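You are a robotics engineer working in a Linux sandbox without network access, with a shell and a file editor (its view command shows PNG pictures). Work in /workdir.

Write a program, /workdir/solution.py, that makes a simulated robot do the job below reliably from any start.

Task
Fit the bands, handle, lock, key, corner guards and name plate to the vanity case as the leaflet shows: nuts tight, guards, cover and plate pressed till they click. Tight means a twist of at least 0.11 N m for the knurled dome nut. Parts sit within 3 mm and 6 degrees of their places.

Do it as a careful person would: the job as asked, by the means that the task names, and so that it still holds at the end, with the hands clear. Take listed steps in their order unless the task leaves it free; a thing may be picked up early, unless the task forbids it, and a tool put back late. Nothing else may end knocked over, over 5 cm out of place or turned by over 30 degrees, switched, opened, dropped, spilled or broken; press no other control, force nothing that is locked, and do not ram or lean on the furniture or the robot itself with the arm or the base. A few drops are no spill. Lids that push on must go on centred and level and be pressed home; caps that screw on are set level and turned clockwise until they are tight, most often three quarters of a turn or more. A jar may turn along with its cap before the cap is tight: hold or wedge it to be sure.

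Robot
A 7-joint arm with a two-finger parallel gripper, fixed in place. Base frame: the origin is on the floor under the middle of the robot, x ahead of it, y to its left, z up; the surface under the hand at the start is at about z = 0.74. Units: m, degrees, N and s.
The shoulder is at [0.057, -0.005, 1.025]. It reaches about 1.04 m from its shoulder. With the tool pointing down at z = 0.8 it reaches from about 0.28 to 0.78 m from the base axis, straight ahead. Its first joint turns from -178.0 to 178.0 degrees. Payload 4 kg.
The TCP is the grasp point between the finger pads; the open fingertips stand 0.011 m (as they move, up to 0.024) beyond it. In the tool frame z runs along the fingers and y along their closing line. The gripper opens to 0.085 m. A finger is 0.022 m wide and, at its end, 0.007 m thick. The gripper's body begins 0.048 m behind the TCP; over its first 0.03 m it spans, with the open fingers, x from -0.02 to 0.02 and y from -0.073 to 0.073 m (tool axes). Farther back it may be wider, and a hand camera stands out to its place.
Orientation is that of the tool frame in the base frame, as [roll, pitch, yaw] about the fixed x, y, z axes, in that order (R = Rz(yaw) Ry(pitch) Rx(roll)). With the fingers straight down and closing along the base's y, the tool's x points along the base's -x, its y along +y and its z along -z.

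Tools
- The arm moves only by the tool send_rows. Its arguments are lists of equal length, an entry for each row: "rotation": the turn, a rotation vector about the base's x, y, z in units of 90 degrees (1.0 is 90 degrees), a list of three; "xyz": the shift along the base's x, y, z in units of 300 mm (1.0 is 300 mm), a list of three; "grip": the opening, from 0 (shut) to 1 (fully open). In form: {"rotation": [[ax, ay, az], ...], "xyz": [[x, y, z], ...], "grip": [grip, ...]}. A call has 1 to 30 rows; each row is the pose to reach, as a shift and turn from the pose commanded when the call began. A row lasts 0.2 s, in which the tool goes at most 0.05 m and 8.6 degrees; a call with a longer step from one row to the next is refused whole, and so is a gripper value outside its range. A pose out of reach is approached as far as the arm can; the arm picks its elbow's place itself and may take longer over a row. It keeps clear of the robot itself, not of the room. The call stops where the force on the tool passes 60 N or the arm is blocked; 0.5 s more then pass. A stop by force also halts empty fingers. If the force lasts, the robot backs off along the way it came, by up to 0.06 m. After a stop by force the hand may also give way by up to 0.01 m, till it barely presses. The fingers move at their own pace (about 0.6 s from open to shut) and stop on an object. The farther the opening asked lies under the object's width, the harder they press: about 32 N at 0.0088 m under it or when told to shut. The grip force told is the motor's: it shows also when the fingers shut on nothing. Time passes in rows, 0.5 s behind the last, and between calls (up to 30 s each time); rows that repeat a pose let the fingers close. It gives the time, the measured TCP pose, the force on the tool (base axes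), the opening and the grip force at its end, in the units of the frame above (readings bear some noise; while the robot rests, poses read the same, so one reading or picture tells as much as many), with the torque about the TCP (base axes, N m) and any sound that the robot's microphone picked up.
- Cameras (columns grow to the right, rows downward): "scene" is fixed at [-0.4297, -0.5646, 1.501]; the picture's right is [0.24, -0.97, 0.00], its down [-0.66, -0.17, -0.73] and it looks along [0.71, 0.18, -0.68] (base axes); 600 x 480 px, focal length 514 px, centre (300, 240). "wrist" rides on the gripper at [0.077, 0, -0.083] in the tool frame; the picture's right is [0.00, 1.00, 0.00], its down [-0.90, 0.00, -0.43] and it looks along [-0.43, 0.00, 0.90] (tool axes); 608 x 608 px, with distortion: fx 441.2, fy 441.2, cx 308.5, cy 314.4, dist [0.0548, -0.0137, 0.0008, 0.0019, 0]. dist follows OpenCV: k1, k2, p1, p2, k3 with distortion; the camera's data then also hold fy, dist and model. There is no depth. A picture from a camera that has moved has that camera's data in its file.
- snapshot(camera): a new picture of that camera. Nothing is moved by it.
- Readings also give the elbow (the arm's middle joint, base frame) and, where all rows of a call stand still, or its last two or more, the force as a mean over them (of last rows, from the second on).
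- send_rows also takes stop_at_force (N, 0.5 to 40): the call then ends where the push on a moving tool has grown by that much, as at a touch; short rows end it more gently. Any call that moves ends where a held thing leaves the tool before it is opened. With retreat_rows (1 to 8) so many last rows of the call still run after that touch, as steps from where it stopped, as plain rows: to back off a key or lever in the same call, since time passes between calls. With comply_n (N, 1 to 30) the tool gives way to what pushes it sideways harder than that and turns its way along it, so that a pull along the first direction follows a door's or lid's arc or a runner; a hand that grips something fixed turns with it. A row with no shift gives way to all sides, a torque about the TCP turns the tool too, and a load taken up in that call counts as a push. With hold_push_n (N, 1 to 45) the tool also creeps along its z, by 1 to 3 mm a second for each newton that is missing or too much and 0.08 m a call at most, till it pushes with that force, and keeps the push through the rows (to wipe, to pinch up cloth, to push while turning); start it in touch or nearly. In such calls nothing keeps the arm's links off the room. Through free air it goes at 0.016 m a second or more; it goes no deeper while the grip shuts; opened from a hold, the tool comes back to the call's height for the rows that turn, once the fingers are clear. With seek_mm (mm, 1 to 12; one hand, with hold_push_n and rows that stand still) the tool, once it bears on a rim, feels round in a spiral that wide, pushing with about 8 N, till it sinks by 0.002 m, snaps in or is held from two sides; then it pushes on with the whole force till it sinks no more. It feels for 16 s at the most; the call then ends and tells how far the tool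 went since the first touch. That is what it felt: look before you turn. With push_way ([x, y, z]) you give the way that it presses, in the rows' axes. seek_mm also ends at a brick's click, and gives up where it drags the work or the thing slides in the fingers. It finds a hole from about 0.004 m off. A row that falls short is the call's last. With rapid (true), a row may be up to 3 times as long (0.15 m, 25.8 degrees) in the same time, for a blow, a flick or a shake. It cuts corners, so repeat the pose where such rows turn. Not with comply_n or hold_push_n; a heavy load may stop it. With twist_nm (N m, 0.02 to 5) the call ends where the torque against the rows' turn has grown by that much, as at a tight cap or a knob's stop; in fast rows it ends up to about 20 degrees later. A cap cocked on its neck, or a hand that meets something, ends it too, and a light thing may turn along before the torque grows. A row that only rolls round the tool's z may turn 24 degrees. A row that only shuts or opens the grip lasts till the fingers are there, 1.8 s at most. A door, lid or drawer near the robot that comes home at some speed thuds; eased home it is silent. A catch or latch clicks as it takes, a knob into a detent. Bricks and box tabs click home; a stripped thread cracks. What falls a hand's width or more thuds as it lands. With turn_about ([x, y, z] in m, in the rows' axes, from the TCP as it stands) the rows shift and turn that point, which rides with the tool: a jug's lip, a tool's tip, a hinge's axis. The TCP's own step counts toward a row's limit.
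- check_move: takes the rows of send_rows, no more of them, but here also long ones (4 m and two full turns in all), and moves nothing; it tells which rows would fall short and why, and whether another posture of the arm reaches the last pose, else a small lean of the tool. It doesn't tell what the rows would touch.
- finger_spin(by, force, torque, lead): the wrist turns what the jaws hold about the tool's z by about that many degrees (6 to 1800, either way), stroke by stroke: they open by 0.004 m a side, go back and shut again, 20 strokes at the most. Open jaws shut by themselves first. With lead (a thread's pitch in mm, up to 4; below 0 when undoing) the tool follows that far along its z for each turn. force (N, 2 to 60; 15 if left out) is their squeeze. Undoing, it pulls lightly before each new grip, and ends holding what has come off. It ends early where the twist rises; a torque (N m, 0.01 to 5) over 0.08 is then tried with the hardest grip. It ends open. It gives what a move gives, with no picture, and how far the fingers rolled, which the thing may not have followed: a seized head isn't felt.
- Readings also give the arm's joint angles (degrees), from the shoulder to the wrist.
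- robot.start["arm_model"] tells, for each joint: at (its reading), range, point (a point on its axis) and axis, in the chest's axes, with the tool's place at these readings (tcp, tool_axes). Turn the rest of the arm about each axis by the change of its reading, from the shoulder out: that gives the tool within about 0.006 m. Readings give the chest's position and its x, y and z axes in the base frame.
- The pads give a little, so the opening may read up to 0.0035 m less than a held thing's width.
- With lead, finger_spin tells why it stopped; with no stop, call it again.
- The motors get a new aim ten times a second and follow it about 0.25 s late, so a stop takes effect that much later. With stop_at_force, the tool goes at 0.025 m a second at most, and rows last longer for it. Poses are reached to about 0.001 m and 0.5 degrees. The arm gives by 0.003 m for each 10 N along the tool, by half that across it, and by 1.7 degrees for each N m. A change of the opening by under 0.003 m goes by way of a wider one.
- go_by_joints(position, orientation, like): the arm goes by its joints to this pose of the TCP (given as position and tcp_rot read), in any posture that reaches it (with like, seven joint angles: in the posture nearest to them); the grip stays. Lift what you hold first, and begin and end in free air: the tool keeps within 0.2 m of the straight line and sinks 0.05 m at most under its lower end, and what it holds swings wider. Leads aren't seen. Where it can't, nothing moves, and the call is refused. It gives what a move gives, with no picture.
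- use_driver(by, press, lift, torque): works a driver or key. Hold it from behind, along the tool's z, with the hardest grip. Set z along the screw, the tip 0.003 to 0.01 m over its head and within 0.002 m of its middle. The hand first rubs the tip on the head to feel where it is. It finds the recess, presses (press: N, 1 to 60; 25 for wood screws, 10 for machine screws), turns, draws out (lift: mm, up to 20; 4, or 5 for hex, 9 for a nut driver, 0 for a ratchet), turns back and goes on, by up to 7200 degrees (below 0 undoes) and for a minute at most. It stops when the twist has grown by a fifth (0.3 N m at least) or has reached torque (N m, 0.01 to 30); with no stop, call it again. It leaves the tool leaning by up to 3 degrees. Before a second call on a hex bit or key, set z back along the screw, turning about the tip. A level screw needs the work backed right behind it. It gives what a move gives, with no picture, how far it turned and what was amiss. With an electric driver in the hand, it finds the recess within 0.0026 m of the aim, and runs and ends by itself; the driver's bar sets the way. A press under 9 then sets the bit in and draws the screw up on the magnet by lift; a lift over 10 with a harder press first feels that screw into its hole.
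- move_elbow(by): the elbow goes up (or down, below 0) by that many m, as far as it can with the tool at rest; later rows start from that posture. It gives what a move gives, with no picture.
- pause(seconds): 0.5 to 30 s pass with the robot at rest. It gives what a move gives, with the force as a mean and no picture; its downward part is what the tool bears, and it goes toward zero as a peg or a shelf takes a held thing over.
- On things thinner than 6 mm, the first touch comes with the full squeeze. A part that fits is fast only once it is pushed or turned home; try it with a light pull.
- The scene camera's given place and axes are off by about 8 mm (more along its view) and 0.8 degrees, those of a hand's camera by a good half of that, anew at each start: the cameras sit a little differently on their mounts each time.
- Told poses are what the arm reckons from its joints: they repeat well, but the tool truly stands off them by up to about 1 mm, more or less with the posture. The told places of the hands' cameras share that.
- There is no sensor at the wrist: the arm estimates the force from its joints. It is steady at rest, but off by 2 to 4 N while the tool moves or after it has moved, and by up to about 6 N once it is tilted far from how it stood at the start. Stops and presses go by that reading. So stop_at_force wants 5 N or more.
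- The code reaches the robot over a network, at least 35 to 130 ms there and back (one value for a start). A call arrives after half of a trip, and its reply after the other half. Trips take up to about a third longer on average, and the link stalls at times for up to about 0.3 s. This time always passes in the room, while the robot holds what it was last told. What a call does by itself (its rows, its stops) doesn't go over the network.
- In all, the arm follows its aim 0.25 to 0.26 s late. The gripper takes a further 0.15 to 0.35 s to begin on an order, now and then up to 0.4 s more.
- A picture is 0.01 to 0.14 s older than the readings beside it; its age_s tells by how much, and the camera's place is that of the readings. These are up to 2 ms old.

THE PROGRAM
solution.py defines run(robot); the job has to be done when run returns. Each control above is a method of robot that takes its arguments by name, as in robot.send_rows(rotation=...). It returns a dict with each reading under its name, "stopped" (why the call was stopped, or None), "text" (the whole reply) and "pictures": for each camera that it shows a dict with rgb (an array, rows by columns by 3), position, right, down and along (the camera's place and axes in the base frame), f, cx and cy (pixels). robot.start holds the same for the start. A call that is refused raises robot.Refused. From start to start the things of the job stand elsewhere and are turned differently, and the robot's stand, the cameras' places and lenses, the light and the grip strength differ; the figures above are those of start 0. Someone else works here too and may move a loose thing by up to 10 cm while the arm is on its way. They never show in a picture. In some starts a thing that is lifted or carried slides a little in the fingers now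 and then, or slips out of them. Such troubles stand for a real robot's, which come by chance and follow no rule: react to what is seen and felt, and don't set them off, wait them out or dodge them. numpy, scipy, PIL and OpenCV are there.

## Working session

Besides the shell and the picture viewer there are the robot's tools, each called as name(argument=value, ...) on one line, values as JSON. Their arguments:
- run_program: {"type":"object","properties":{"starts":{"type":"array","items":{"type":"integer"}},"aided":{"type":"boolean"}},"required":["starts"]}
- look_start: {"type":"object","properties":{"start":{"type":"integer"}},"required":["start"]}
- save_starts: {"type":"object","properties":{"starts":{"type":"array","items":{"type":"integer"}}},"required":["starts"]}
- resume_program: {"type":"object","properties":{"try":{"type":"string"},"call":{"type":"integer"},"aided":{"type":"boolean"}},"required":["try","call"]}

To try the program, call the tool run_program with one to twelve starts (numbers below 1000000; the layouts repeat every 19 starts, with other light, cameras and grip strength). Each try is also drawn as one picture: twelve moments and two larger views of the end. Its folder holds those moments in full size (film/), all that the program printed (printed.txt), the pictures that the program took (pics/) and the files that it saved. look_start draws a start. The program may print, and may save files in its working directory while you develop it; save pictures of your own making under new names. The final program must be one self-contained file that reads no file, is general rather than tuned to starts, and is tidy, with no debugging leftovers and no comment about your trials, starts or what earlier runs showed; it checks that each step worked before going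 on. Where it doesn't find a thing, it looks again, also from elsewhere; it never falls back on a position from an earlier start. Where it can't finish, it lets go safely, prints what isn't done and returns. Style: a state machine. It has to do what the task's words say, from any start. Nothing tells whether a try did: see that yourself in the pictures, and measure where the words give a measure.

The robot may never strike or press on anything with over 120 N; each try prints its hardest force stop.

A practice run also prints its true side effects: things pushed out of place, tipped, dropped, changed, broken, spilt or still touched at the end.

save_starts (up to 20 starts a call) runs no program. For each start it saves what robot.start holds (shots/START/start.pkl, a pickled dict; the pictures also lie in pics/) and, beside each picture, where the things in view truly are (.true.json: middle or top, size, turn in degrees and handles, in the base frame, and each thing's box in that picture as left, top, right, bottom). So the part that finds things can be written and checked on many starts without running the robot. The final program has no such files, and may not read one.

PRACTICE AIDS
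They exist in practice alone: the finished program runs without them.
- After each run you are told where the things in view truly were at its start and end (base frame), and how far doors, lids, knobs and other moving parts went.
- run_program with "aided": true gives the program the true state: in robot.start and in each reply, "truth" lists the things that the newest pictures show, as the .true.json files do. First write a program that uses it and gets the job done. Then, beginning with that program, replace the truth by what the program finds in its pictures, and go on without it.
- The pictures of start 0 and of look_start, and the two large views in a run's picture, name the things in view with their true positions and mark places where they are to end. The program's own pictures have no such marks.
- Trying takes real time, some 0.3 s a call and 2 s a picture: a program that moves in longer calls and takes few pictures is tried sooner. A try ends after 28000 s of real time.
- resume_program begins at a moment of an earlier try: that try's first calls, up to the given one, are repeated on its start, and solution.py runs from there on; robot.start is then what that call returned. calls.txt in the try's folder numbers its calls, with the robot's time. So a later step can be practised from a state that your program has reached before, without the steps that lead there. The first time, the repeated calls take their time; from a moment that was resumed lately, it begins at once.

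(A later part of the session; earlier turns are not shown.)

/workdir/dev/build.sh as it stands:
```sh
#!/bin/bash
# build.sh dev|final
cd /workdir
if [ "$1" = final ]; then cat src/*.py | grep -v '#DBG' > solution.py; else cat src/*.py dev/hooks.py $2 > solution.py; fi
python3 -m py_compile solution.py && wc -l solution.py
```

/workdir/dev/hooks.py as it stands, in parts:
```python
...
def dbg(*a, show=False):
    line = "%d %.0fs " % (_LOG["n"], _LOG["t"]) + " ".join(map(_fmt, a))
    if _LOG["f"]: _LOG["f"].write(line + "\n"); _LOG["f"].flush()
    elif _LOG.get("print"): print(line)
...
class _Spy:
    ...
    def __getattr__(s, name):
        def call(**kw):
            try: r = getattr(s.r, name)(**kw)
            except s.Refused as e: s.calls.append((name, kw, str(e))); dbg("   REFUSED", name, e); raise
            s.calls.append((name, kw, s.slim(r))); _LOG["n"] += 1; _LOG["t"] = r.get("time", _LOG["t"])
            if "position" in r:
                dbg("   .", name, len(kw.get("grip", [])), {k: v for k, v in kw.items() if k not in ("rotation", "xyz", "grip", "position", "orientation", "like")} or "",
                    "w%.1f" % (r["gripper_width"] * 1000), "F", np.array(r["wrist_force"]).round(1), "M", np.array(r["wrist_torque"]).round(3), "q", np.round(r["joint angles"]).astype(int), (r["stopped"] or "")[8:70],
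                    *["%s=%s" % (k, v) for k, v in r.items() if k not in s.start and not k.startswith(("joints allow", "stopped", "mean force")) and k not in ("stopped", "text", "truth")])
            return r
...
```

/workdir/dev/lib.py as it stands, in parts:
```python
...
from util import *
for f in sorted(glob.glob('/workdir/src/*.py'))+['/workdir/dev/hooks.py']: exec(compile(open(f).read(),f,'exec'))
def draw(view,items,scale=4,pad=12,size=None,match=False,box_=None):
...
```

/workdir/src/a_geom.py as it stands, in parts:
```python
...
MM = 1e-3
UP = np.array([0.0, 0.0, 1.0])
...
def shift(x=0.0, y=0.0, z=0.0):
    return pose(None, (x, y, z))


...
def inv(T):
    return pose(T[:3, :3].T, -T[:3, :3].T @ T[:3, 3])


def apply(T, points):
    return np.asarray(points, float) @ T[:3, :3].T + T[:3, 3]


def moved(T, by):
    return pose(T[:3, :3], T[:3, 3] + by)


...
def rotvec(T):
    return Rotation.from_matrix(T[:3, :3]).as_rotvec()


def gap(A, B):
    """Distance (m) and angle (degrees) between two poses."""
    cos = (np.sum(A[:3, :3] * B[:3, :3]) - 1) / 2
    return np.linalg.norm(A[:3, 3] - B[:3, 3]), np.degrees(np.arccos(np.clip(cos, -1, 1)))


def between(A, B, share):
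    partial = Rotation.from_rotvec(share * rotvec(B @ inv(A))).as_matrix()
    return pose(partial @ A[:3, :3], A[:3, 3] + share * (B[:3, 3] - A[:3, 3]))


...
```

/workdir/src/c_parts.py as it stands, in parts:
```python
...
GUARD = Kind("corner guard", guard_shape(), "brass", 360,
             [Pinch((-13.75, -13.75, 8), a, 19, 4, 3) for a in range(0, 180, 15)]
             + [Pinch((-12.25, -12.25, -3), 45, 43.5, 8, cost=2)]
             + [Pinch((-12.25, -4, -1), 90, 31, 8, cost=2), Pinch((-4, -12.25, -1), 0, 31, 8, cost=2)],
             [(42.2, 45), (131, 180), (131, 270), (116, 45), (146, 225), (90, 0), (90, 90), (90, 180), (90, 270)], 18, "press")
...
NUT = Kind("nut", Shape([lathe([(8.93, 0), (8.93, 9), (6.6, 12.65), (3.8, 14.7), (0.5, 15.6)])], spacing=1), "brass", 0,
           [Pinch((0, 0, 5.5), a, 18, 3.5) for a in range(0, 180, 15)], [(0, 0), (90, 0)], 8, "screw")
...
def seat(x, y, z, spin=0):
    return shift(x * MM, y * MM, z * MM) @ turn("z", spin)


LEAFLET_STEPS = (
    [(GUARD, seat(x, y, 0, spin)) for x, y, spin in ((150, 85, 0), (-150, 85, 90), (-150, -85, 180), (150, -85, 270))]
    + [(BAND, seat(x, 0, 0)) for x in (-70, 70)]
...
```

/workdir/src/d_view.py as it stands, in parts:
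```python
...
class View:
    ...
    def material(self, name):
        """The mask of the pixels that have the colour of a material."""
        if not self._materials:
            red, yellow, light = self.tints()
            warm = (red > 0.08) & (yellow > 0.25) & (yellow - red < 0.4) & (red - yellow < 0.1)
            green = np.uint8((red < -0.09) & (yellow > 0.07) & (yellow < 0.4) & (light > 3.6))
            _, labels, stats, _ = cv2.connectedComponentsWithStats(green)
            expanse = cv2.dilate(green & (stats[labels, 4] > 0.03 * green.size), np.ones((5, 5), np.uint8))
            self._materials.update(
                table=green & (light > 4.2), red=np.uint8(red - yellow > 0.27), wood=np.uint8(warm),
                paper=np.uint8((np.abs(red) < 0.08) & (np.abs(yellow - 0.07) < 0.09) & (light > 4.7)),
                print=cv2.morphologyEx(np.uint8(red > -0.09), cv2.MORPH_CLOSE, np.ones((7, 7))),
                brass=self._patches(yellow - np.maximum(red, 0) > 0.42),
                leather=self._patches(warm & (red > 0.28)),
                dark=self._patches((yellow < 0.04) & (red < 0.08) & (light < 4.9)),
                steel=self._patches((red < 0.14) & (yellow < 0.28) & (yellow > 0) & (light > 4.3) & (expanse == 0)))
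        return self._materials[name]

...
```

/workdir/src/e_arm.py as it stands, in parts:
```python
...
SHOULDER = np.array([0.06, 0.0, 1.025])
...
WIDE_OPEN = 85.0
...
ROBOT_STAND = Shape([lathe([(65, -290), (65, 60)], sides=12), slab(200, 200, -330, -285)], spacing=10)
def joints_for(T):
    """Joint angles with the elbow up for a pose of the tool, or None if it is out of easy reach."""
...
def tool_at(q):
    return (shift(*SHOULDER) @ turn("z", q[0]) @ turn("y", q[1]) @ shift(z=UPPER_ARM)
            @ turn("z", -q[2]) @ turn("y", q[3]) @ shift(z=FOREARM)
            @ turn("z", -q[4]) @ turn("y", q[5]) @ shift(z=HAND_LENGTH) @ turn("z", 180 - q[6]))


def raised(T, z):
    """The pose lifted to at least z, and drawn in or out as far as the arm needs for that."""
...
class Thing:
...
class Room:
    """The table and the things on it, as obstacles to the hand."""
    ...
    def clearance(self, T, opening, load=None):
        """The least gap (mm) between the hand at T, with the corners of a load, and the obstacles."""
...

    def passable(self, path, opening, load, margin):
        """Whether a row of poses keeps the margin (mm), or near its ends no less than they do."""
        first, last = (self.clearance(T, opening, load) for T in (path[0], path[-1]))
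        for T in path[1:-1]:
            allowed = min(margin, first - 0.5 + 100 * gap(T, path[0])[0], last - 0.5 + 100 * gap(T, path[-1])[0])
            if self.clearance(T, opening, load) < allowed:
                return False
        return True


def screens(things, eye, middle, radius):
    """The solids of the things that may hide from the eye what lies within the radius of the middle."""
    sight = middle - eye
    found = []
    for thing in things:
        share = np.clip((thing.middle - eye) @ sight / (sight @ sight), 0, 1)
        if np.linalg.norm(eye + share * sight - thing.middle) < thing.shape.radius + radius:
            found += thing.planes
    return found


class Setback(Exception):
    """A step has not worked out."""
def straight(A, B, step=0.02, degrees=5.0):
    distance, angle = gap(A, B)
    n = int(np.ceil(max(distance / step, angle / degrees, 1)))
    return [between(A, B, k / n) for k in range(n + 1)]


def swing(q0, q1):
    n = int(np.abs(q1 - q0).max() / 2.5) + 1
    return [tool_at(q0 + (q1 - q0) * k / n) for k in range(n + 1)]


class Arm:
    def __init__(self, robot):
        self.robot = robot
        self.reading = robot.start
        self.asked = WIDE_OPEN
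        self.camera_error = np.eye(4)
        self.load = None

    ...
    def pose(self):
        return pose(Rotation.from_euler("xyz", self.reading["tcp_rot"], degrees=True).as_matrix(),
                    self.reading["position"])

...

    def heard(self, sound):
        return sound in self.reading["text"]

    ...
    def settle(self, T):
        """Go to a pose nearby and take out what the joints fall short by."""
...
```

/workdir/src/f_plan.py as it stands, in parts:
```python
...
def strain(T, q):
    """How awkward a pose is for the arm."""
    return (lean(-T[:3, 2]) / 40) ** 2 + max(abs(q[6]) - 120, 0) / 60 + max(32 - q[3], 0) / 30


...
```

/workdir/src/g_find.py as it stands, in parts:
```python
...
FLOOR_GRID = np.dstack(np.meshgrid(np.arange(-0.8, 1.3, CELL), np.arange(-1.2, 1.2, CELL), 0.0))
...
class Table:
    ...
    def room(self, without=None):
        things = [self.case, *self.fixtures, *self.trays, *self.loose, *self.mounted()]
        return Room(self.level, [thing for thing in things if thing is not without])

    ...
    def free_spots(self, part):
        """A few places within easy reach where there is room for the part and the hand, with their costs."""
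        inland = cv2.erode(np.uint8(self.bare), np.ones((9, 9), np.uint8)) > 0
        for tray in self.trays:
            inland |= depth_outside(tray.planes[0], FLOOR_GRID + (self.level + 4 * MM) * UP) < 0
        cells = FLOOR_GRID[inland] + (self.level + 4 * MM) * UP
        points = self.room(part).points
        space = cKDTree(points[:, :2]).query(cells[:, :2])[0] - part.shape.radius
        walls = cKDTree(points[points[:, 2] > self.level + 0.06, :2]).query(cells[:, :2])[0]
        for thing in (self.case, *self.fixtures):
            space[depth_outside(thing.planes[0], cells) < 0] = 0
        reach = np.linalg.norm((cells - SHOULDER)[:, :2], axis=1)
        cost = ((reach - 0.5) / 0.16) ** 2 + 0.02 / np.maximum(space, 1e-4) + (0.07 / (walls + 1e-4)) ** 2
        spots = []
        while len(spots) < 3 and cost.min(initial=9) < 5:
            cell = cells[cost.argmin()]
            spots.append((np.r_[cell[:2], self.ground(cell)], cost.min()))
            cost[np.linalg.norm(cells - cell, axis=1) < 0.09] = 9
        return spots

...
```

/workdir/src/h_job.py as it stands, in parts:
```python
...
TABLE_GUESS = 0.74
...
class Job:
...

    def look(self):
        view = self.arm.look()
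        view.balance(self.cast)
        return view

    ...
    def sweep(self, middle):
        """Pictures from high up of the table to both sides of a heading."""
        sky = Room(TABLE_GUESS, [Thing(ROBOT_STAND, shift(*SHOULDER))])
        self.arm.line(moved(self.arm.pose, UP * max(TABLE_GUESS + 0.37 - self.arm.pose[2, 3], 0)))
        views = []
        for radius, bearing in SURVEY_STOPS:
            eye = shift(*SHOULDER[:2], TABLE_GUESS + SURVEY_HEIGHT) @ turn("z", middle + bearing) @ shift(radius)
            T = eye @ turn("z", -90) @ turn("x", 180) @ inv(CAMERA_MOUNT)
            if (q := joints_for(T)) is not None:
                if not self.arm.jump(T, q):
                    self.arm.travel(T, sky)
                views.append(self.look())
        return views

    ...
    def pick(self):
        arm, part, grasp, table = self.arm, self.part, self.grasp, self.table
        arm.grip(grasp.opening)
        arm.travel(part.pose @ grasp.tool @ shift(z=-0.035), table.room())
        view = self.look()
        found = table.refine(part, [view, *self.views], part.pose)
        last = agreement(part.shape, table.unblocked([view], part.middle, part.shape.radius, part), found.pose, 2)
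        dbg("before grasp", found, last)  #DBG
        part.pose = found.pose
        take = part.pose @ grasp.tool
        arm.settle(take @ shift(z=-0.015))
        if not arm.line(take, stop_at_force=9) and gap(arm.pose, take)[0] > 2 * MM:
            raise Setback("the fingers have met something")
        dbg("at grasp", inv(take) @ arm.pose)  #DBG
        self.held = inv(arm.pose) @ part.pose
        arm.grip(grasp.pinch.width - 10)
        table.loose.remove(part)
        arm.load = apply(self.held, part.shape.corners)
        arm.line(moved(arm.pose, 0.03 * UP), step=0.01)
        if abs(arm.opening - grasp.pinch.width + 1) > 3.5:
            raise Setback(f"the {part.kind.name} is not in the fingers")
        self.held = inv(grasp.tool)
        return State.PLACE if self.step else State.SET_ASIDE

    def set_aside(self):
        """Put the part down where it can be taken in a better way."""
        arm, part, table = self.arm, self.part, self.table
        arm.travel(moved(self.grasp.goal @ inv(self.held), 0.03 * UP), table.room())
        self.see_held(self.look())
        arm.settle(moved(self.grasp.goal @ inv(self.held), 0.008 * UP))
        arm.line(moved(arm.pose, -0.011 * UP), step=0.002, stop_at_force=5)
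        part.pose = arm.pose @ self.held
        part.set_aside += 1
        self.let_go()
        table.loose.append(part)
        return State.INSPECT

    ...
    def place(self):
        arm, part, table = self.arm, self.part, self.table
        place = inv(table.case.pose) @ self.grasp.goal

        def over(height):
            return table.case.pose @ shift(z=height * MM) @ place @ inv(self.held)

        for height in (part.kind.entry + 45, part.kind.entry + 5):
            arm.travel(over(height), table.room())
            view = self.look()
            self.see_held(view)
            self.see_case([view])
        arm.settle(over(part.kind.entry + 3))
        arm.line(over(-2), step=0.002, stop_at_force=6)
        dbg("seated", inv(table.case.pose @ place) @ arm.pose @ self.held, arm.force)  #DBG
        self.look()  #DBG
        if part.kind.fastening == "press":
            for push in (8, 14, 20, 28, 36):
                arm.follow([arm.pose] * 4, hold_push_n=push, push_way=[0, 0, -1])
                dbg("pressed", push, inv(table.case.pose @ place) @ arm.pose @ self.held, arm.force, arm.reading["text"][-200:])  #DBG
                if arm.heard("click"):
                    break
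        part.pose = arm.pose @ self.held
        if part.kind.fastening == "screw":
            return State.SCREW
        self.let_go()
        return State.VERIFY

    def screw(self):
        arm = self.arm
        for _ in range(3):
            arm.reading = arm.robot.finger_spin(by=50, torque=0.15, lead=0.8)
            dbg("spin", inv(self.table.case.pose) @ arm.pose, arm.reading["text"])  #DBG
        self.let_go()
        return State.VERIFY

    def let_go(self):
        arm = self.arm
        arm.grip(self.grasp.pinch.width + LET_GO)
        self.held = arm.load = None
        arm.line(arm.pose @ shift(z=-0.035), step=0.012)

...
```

```bash
cd /workdir && python3 - <<'E'
s=open('/workdir/src/e_arm.py').read()
a=s.index('    def passable'); b=s.index('def screens')
s=s[:a]+'''    def passable(self, path, opening, load, margin):
        """Whether a row of poses keeps the margin (mm), or near its ends not much less than they do."""
        ends = [(T, self.clearance(T, opening, load)) for T in (path[0], path[-1])]
        return all(self.clearance(T, opening, load)
                   >= min(margin, *(room - 0.3 * abs(room) + 4 * margin * gap(T, end)[0] for end, room in ends))
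                   for T in path[1:-1])


'''+s[b:]
s=s.replace('''        self.asked = WIDE_OPEN
''','''        self.aim, self.aim_age = self.pose, 3       # the commanded pose, and how many readings that rests on
        self.asked = WIDE_OPEN
''',1)
a=s.index('    def heard'); b=s.index('    def look(self)')
s=s[:a]+'''    def heard(self, *sounds):
        return any(sound in str(self.reading.get("heard", "")) for sound in sounds)

    def note(self, reading, aim=None):
        """Take a reply in. Where the robot has set its own aim, that is worked out from the readings."""
        self.reading = reading
        if aim is None or self.stopped or gap(aim, self.pose)[0] > 2 * MM or gap(aim, self.pose)[1] > 1.5:
            self.aim, self.aim_age = self.pose, 0
        else:
            self.aim_age += 1
            self.aim = between(aim, self.pose, 1 / self.aim_age)
        return not self.stopped

    def follow(self, path, **options):
        """Go through the poses; tell if nothing has stopped that."""
        for first in range(0, len(path), 30):
            rows = path[first:first + 30]
            reading = self.robot.send_rows(
                rotation=[(rotvec(T @ inv(self.aim)) / (np.pi / 2)).tolist() for T in rows],
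                xyz=[((T[:3, 3] - self.aim[:3, 3]) / 0.3).tolist() for T in rows],
                grip=[self.asked / WIDE_OPEN] * len(rows), **options)
            if not self.note(reading, None if "hold_push_n" in options else rows[-1]):
                return False
        return True

    def line(self, T, step=0.03):
        if not self.follow(straight(self.aim, T, step, 7.0)[1:]):
            raise Setback(self.stopped)

    def feel(self, T, force, step=0.002):
        """Creep toward a pose; tell if the hand has touched something on the way."""
        return not self.follow(straight(self.aim, T, step)[1:], stop_at_force=force)

    def push(self, force, rows=4, **options):
        self.follow([self.aim] * rows, hold_push_n=force, push_way=[0, 0, -1], **options)

    def grip(self, opening):
        self.asked = float(np.clip(opening, 0, WIDE_OPEN))
        self.follow([self.aim])

    def jump(self, T):
        """Swing the joints to a pose."""
        q = joints_for(T)
        try:
            self.aim_age = 10
            self.note(self.robot.go_by_joints(
                position=T[:3, 3].tolist(), like=q.tolist(),
                orientation=Rotation.from_matrix(T[:3, :3]).as_euler("xyz", degrees=True).tolist()), T)
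        except self.robot.Refused:
            self.follow(swing(self.joints, q)[1:])
        if self.stopped:
            raise Setback(self.stopped)

    def _short_way(self, A, B, room, margin=10):
        """Whether the joints can follow the straight way between two poses, and nothing is in it."""
        path = straight(A, B)
        joints = [joints_for(T) for T in path[1:]]
        if any(q is None for q in joints) or np.abs(np.diff(joints, axis=0)).max(initial=0) > 25:
            return False
        return room.passable(path, self.opening, self.load, margin)

    def _way_up(self, T, z, room):
        """Poses that lead from T up into free air."""
        for margin, back in itertools.product((10, 1), (0, 0.05, 0.1)):
            way = [T, T @ shift(z=-back), raised(T @ shift(z=-back), z)]
            if way[-1] is not None and all(self._short_way(A, B, room, margin)
                                           for A, B in zip(way, way[1:]) if gap(A, B)[0] > MM):
                return way if room.clearance(way[-1], self.opening, self.load) > 40 else None
        return None

    def _route(self, goal, room):
        """The way up from here, the poses to swing through, and the way down to the goal."""
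        for height in (0.17, 0.23, 0.30, 0.38):
            up, down = (self._way_up(T, room.table + height, room) for T in (self.aim, goal))
            if up is None or down is None:
                continue
            drawn_in = [tool_at(np.array([q[0], 14, 0, 76, 0, 90, q[6]])) for q in map(joints_for, (up[-1], down[-1]))]
            for stops in ([], drawn_in[:1], drawn_in[1:], drawn_in):
                route = [up[-1], *stops, down[-1]]
                if all(room.passable(swing(joints_for(A), joints_for(B)), self.opening, self.load, 40)
                       for A, B in zip(route, route[1:])):
                    return up, route[1:], down[::-1]
        raise Setback("there is no free way for the hand")

    def _through(self, poses):
        path = [T for A, B in zip([self.aim, *poses], poses) if gap(A, B)[0] > 0.2 * MM or gap(A, B)[1] > 0.1
                for T in straight(A, B, 0.03, 7.0)[1:]]
        if not self.follow(path):
            raise Setback(self.stopped)

    def travel(self, goal, room):
        """Bring the tool to a pose through free air."""
        q = joints_for(goal)
        if q is None:
            raise Setback("the place is out of reach")
        down = [goal]
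        if np.abs(q - self.joints).max() > 70 or not self._short_way(self.aim, goal, room):
            up, stops, down = self._route(goal, room)
            self._through(up)
            for T in stops:
                self.jump(T)
        self._through(down)
        distance, angle = gap(self.pose, goal)
        if distance > 5 * MM or angle > 3:
            raise Setback("the arm has fallen short of its aim")

'''+s[b:]
open('/workdir/src/e_arm.py','w').write(s)

s=open('/workdir/src/d_view.py').read().replace('table=green & (light > 4.2)','table=green & (red > -0.3) & (light > 4.2)'); open('/workdir/src/d_view.py','w').write(s)
s=open('/workdir/src/f_plan.py').read().replace('+ max(32 - q[3], 0) / 30','+ max(32 - q[3], q[3] - 120, 0) / 20 + max(30 - q[5], 0) / 20'); open('/workdir/src/f_plan.py','w').write(s)
s=open('/workdir/src/g_find.py').read()
s=s.replace('''        cells = FLOOR_GRID[inland]''','''        standing = np.vstack([apply(t.pose, t.shape.corners) for t in (self.case, *self.trays, *self.fixtures[1:])])
        rim = ConvexHull(standing[:, :2]).equations
        inland &= (FLOOR_GRID[..., :2] @ rim[:, :2].T + rim[:, 2]).max(axis=2) < -0.05
        cells = FLOOR_GRID[inland]''')
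open('/workdir/src/g_find.py','w').write(s)
s=open('/workdir/src/c_parts.py').read().replace('(GUARD, seat(x, y, 0, spin))','(GUARD, seat(x, y, -0.8, spin))'); open('/workdir/src/c_parts.py','w').write(s)

s=open('/workdir/src/h_job.py').read()
s=s.replace('''        sky = Room(TABLE_GUESS, [Thing(ROBOT_STAND, shift(*SHOULDER))])
''','').replace('''            if (q := joints_for(T)) is not None:
                if not self.arm.jump(T, q):
                    self.arm.travel(T, sky)
''','''            if joints_for(T) is not None:
                self.arm.jump(T)
''').replace('moved(self.arm.pose, UP * max(TABLE_GUESS + 0.37 - self.arm.pose[2, 3], 0))','moved(self.arm.aim, UP * max(TABLE_GUESS + 0.37 - self.arm.aim[2, 3], 0))')
s=s.replace('''        arm.settle(take @ shift(z=-0.015))
        if not arm.line(take, stop_at_force=9) and''','''        arm.line(take @ shift(z=-0.015))
        if arm.feel(take, 10, 0.004) and''').replace('arm.line(moved(arm.pose, 0.03 * UP), step=0.01)','arm.line(moved(arm.aim, 0.03 * UP), step=0.01)')
s=s.replace('''        arm.settle(moved(self.grasp.goal @ inv(self.held), 0.008 * UP))
        arm.line(moved(arm.pose, -0.011 * UP), step=0.002, stop_at_force=5)
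''','''        arm.line(moved(self.grasp.goal @ inv(self.held), 0.005 * UP))
        if not arm.feel(moved(arm.aim, -0.014 * UP), 5):
            raise Setback("there is nothing to set the part down on")
''')
s=s.replace('''        arm.settle(over(part.kind.entry + 3))
        arm.line(over(-2), step=0.002, stop_at_force=6)
''','''        arm.line(over(part.kind.entry + 3))
        arm.feel(over(-4), 6)
        if (inv(table.case.pose @ place) @ arm.pose @ self.held)[2, 3] > 2.5 * MM and part.kind not in (NUT, GUARD):
            dbg("blocked", inv(table.case.pose @ place) @ arm.pose @ self.held, arm.force)  #DBG
            arm.push(10, seek_mm=3)
            dbg(arm.reading["text"][:150], arm.reading["text"][-200:])  #DBG
''')
s=s.replace('''            return table.case.pose @ shift(z=height * MM) @ place @ inv(self.held)''','''            aside = np.clip(height / 12, 0, 1.7) * MM if part.kind is GUARD else 0
            return table.case.pose @ place @ shift(aside, aside, height * MM) @ inv(self.held)''')
s=s.replace('''            for push in (8, 14, 20, 28, 36):
                arm.follow([arm.pose] * 4, hold_push_n=push, push_way=[0, 0, -1])''','''            for push in (7, 11, 15, 20, 28, 36):
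                arm.push(push)''').replace(', arm.reading["text"][-200:])  #DBG\n                if arm.heard("click")',')  #DBG\n                if arm.heard("click", "snap")')
s=s.replace('arm.reading = arm.robot.finger_spin(by=50, torque=0.15, lead=0.8)','arm.note(arm.robot.finger_spin(by=50, torque=0.15, lead=0.8))').replace('arm.line(arm.pose @ shift(z=-0.035)','arm.line(arm.aim @ shift(z=-0.035)')
open('/workdir/src/h_job.py','w').write(s)
s=open('/workdir/dev/hooks.py').read()
s=s.replace('''"M", np.array(r["wrist_torque"]).round(3), "q", np.round(r["joint angles"]).astype(int),''','''"Mz", r["wrist_torque"][2], "z%.1f" % (r["position"][2] * 1000), "q", ",".join("%d" % x for x in r["joint angles"]),''')
open('/workdir/dev/hooks.py','w').write(s)
E
grep -n "settle" src/*.py; dev/build.sh dev
```

```text
1701 solution.py
```

run_program(starts=[0,6], aided=true)

```text
start 0: the program ran to its end; ended at 517 s after 286 calls; force stops 0; side effects: none; picture: runs/008_start0/film.png
truly, at the start (base frame, m): red vanity case middle [0.362, -0.481, 0.794], turned 133.0 degrees; tan leather band middle [0.578, -0.041, 0.76], turned -134.0 degrees; tan leather band middle [0.536, -0.084, 0.76], turned -134.0 degrees; tan leather handle middle [0.523, -0.237, 0.776], turned -94.0 degrees; brass handle bridge middle [0.408, -0.174, 0.755], turned 136.0 degrees; brass handle bridge middle [0.541, -0.404, 0.746], turned -10.0 degrees; steel lock barrel middle [0.184, -0.348, 0.75], turned 37.0 degrees; small case key middle [0.035, -0.657, 0.767], turned -135.0 degrees; steel handle saddle middle [0.638, -0.175, 0.762], turned -134.0 degrees; steel handle saddle middle [0.676, -0.135, 0.762], turned -134.0 degrees; brass corner guard middle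 [0.062, -0.728, 0.758], turned 48.0 degrees; brass corner guard middle [0.045, -0.56, 0.758], turned -107.0 degrees; knurled dome nut middle [0.225, -0.315, 0.748], turned -155.0 degrees; knurled dome nut middle [0.335, -0.631, 0.748], turned -154.0 degrees; knurled dome nut middle [0.268, -0.81, 0.748], turned -62.0 degrees; knurled dome nut middle [0.219, -0.504, 0.748], turned 176.0 degrees
truly, at the end (base frame, m): red vanity case middle [0.362, -0.481, 0.794], turned 133.0 degrees; tan leather band middle [0.577, -0.041, 0.76], turned -134.0 degrees; tan leather band middle [0.411, -0.532, 0.827], turned -47.0 degrees; tan leather handle middle [0.523, -0.237, 0.776], turned -94.0 degrees; brass handle bridge middle [0.408, -0.174, 0.755], turned 136.0 degrees; brass handle bridge middle [0.541, -0.404, 0.746], turned -10.0 degrees; steel lock barrel middle [0.184, -0.348, 0.75], turned 37.0 degrees; small case key middle [0.035, -0.656, 0.767], turned -135.0 degrees; steel handle saddle middle [0.638, -0.175, 0.762], turned -134.0 degrees; steel handle saddle middle [0.676, -0.135, 0.762], turned -134.0 degrees; brass corner guard middle [0.215, -0.43, 0.823], turned 134.0 degrees; brass corner guard middle [0.403, -0.631, 0.823], turned -136.0 degrees; knurled dome nut middle [0.225, -0.315, 0.748], turned -155.0 degrees; knurled dome nut middle [0.335, -0.631, 0.748], turned -154.0 degrees; knurled dome nut middle [0.268, -0.81, 0.748], turned -62.0 degrees; knurled dome nut middle [0.219, -0.504, 0.748], turned 176.0 degrees
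Not done: band, saddle, saddle, handle, bridge, bridge, nut, nut, nut, nut, lock barrel, name plate, lock cover, key

start 6: the program ran to its end; ended at 397 s after 225 calls; force stops 0; side effects: none; picture: runs/008_start6/film.png
truly, at the start (base frame, m): red vanity case middle [0.36, -0.283, 0.794], turned -91.0 degrees; tan leather band middle [0.631, 0.012, 0.76], turned -135.0 degrees; tan leather band middle [0.589, -0.03, 0.76], turned -135.0 degrees; tan leather handle middle [0.524, -0.092, 0.782], turned -45.0 degrees; brass handle bridge middle [0.537, -0.48, 0.746], turned 150.0 degrees; brass handle bridge middle [0.791, -0.018, 0.746], turned 161.0 degrees; steel lock barrel middle [0.26, -0.474, 0.759], turned -99.0 degrees; small case key middle [0.105, -0.586, 0.767], turned -135.0 degrees; steel handle saddle middle [0.689, -0.123, 0.762], turned -135.0 degrees; steel handle saddle middle [0.728, -0.084, 0.762], turned -135.0 degrees; brass corner guard middle [0.475, -0.45, 0.749], turned 176.0 degrees; brass corner guard middle [0.05, -0.588, 0.758], turned 29.0 degrees; knurled dome nut middle [0.433, -0.62, 0.748], turned -32.0 degrees; knurled dome nut middle [0.122, -0.317, 0.748], turned -44.0 degrees; knurled dome nut middle [0.046, -0.719, 0.748], turned -128.0 degrees; knurled dome nut middle [0.373, -0.801, 0.748], turned 101.0 degrees
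truly, at the end (base frame, m): red vanity case middle [0.36, -0.284, 0.794], turned -91.0 degrees; tan leather band middle [0.631, 0.012, 0.76], turned -135.0 degrees; tan leather band middle [0.589, -0.03, 0.76], turned -135.0 degrees; tan leather handle middle [0.524, -0.092, 0.782], turned -45.0 degrees; brass handle bridge middle [0.537, -0.48, 0.746], turned 150.0 degrees; brass handle bridge middle [0.791, -0.018, 0.746], turned 161.0 degrees; steel lock barrel middle [0.26, -0.474, 0.759], turned -99.0 degrees; small case key middle [0.105, -0.586, 0.767], turned -135.0 degrees; steel handle saddle middle [0.689, -0.123, 0.762], turned -135.0 degrees; steel handle saddle middle [0.728, -0.084, 0.762], turned -135.0 degrees; brass corner guard middle [0.285, -0.42, 0.823], turned 179.0 degrees; brass corner guard middle [0.289, -0.145, 0.823], turned 89.0 degrees; knurled dome nut middle [0.433, -0.62, 0.748], turned -32.0 degrees; knurled dome nut middle [0.122, -0.317, 0.748], turned -44.0 degrees; knurled dome nut middle [0.046, -0.719, 0.748], turned -128.0 degrees; knurled dome nut middle [0.373, -0.801, 0.748], turned 101.0 degrees
Not done: band, band, saddle, saddle, handle, bridge, bridge, nut, nut, nut, nut, lock barrel, name plate, lock cover, key
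```

```bash
cd /workdir && ls runs && for s in 0 6; do echo == $s; grep -v '   \.' runs/008_start$s/log.txt | tail -32 | cut -c1-260; done
```

```text
002_start6
003_start6
004_start6
005_start6
006_start0
006_start1
006_start3
006_start6
007_start0
007_start6
008_start0
008_start6
== 0
   <band 0.80 [536.8 -83.6 759.3 y46.2 t0.0]>
248 455s == PLAN band
248 455s grasp Pinch(centre=(0, 0, 2), spin=90, width=28, depth=2, floor=None, cost=0.0) [-0.0 0.0 25.1 y-90.0 t180.0] 40.000 0.347 [-70.00 0.00 0.00 | 0.0 0.0 0.0] [410.1 -532.8 825.3 y133.1 t0.2]
248 455s == PICK band
253 465s refine Fit(0.59 7231 [537.1 -84.3 759.0 y46.1 t1.8]) Fit(0.58 7205 [537.2 -84.3 758.5 y46.2 t0.0])
253 465s before grasp Fit(0.58 7205 [537.2 -84.3 758.5 y46.2 t0.0]) (0.729 2809.733)
255 467s at grasp [-0.18 0.04 0.22 | -0.1 -0.0 -0.2]
257 470s == PLACE band
260 479s held Fit(0.73 3411 [409.8 -532.5 893.4 y133.2 t1.1]) [-0.10 -0.16 -0.69 | -1.1 0.4 -0.2]
260 479s case Fit(0.92 1505 [362.7 -481.6 825.4 y133.2 t0.1]) [-0.29 -0.38 0.07 | 0.1 -0.0 0.1]
262 480s held Fit(0.74 3412 [410.5 -532.1 852.6 y133.1 t0.7]) [0.02 0.00 -0.01 | -0.6 -0.0 0.0]
262 480s case Fit(0.90 1482 [362.7 -481.5 825.5 y133.2 t0.1]) [0.13 -0.13 0.12 | 0.0 -0.1 -0.0]
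264 485s seated [-0.79 -0.31 0.93 | -0.3 0.1 -0.0] [ 0.5 -1.9  0.3]
267 487s == VERIFY band
272 492s case Fit(0.87 3865 [362.2 -481.6 825.5 y133.2 t0.1]) [0.30 0.53 -0.06 | 0.1 0.1 -0.0]
272 492s verify Fit(0.63 4260 [410.5 -533.2 827.6 y133.3 t1.5]) [-0.71 0.06 2.13 | 1.4 -0.3 0.1]
272 492s == CHOOSE band
272 492s == INSPECT band
276 499s match Fit(0.68 4001 [578.6 -41.2 758.1 y45.9 t2.0])
276 499s refine Fit(0.57 4149 [578.6 -41.2 758.1 y45.9 t2.3]) Fit(0.57 3999 [578.6 -41.4 758.2 y45.9 t0.0])
276 499s part 
   <band 0.78 [578.6 -41.4 758.2 y45.9 t0.0]>
276 499s == PLAN band
276 499s grasp Pinch(centre=(0, 0, 2), spin=90, width=28, depth=2, floor=None, cost=0.0) [-0.0 0.0 25.1 y-90.0 t180.0] 40.000 0.349 [70.00 0.00 0.00 | 0.0 0.0 0.0] [314.3 -430.6 825.4 y133.2 t0.1]
276 499s == PICK band
281 512s refine Fit(0.54 6811 [579.0 -40.7 758.6 y46.3 t0.1]) Fit(0.54 6809 [579.0 -40.8 758.5 y46.3 t0.0])
281 512s before grasp Fit(0.54 6809 [579.0 -40.8 758.5 y46.3 t0.0]) (0.767 2803.100)
283 514s at grasp [-0.51 0.39 -0.00 | -0.0 0.2 -0.0]
285 517s SETBACK PICK the band is not in the fingers
285 517s == RECOVER band
285 517s == FINISH band
285 517s cpu 95.081
== 6
190 345s at grasp [0.10 -0.07 0.29 | -0.1 -0.0 -0.1]
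192 348s == PLACE corner guard
196 357s held Fit(0.77 377 [274.6 -132.0 883.9 y90.9 t7.0]) [0.15 -0.27 0.99 | -1.6 6.5 -1.4]
196 357s case Fit(0.95 832 [360.1 -283.4 825.3 y-90.6 t0.3]) [-0.02 1.32 0.55 | -0.0 0.0 0.0]
198 358s held Fit(0.77 372 [274.5 -130.0 846.2 y89.2 t0.9]) [-0.40 -0.03 0.68 | -0.5 -0.3 0.1]
198 358s case Fit(0.91 897 [360.0 -283.2 825.5 y-90.6 t0.2]) [-0.26 -0.09 0.21 | 0.1 0.0 0.0]
200 362s seated [0.50 -0.68 -0.15 | -0.1 0.1 -0.1] [ 3.1  0.  -1.1]
202 364s pressed 7 [0.39 -0.68 -0.31 | -0.3 0.1 -0.0] [2.5 1.5 6.8]
203 365s pressed 11 [0.09 -0.48 -0.91 | -0.3 0.1 -0.0] [1.7 2.4 9.2]
204 366s pressed 15 [-0.11 -0.59 -2.21 | -0.3 0.1 -0.0] [ 1.   1.8 14.1]
205 368s pressed 20 [-0.11 -0.57 -2.70 | -0.2 0.1 -0.1] [ 0.   3.5 17.5]
206 369s pressed 28 [-0.13 -0.77 -3.27 | -0.2 0.3 -0.1] [ 0.2  5.3 26.3]
207 370s pressed 36 [-0.18 -0.78 -3.50 | -0.2 0.5 -0.2] [-0.1  6.2 34.9]
209 374s == VERIFY corner guard
214 380s case Fit(0.66 1572 [359.9 -283.9 824.6 y-90.6 t0.1]) [0.78 -0.12 -0.86 | 0.1 0.0 0.1]
214 380s verify Fit(0.73 813 [276.6 -133.2 824.5 y89.9 t1.2]) [-0.10 -0.21 0.97 | 0.9 0.7 0.4]
214 380s == CHOOSE band
214 380s == INSPECT band
218 386s match Fit(0.80 4500 [631.1 11.8 757.9 y45.3 t0.8])
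218 386s refine Fit(0.72 4500 [631.1 11.8 757.9 y45.3 t0.8]) Fit(0.72 4500 [631.1 11.8 757.9 y45.3 t0.0])
218 386s part 
   <band 0.80 [631.1 11.8 757.9 y45.3 t0.0]>
218 386s == PLAN band
218 386s grasp Pinch(centre=(0, 0, 2), spin=90, width=28, depth=2, floor=None, cost=0.0) [-0.0 0.0 25.1 y-90.0 t180.0] 40.000 0.348 [-70.00 0.00 0.00 | 0.0 0.0 0.0] [360.6 -213.9 824.5 y89.4 t0.1]
218 386s == PICK band
221 391s refine Fit(0.74 7263 [631.1 11.7 757.9 y45.3 t1.0]) Fit(0.74 7266 [631.1 11.6 758.0 y45.3 t0.0])
221 391s before grasp Fit(0.74 7266 [631.1 11.6 758.0 y45.3 t0.0]) (0.821 2764.519)
223 394s at grasp [0.17 -0.58 0.25 | -0.2 -0.0 -0.0]
225 397s SETBACK PICK the band is not in the fingers
225 397s == RECOVER band
225 397s == FINISH band
225 397s cpu 88.422
```

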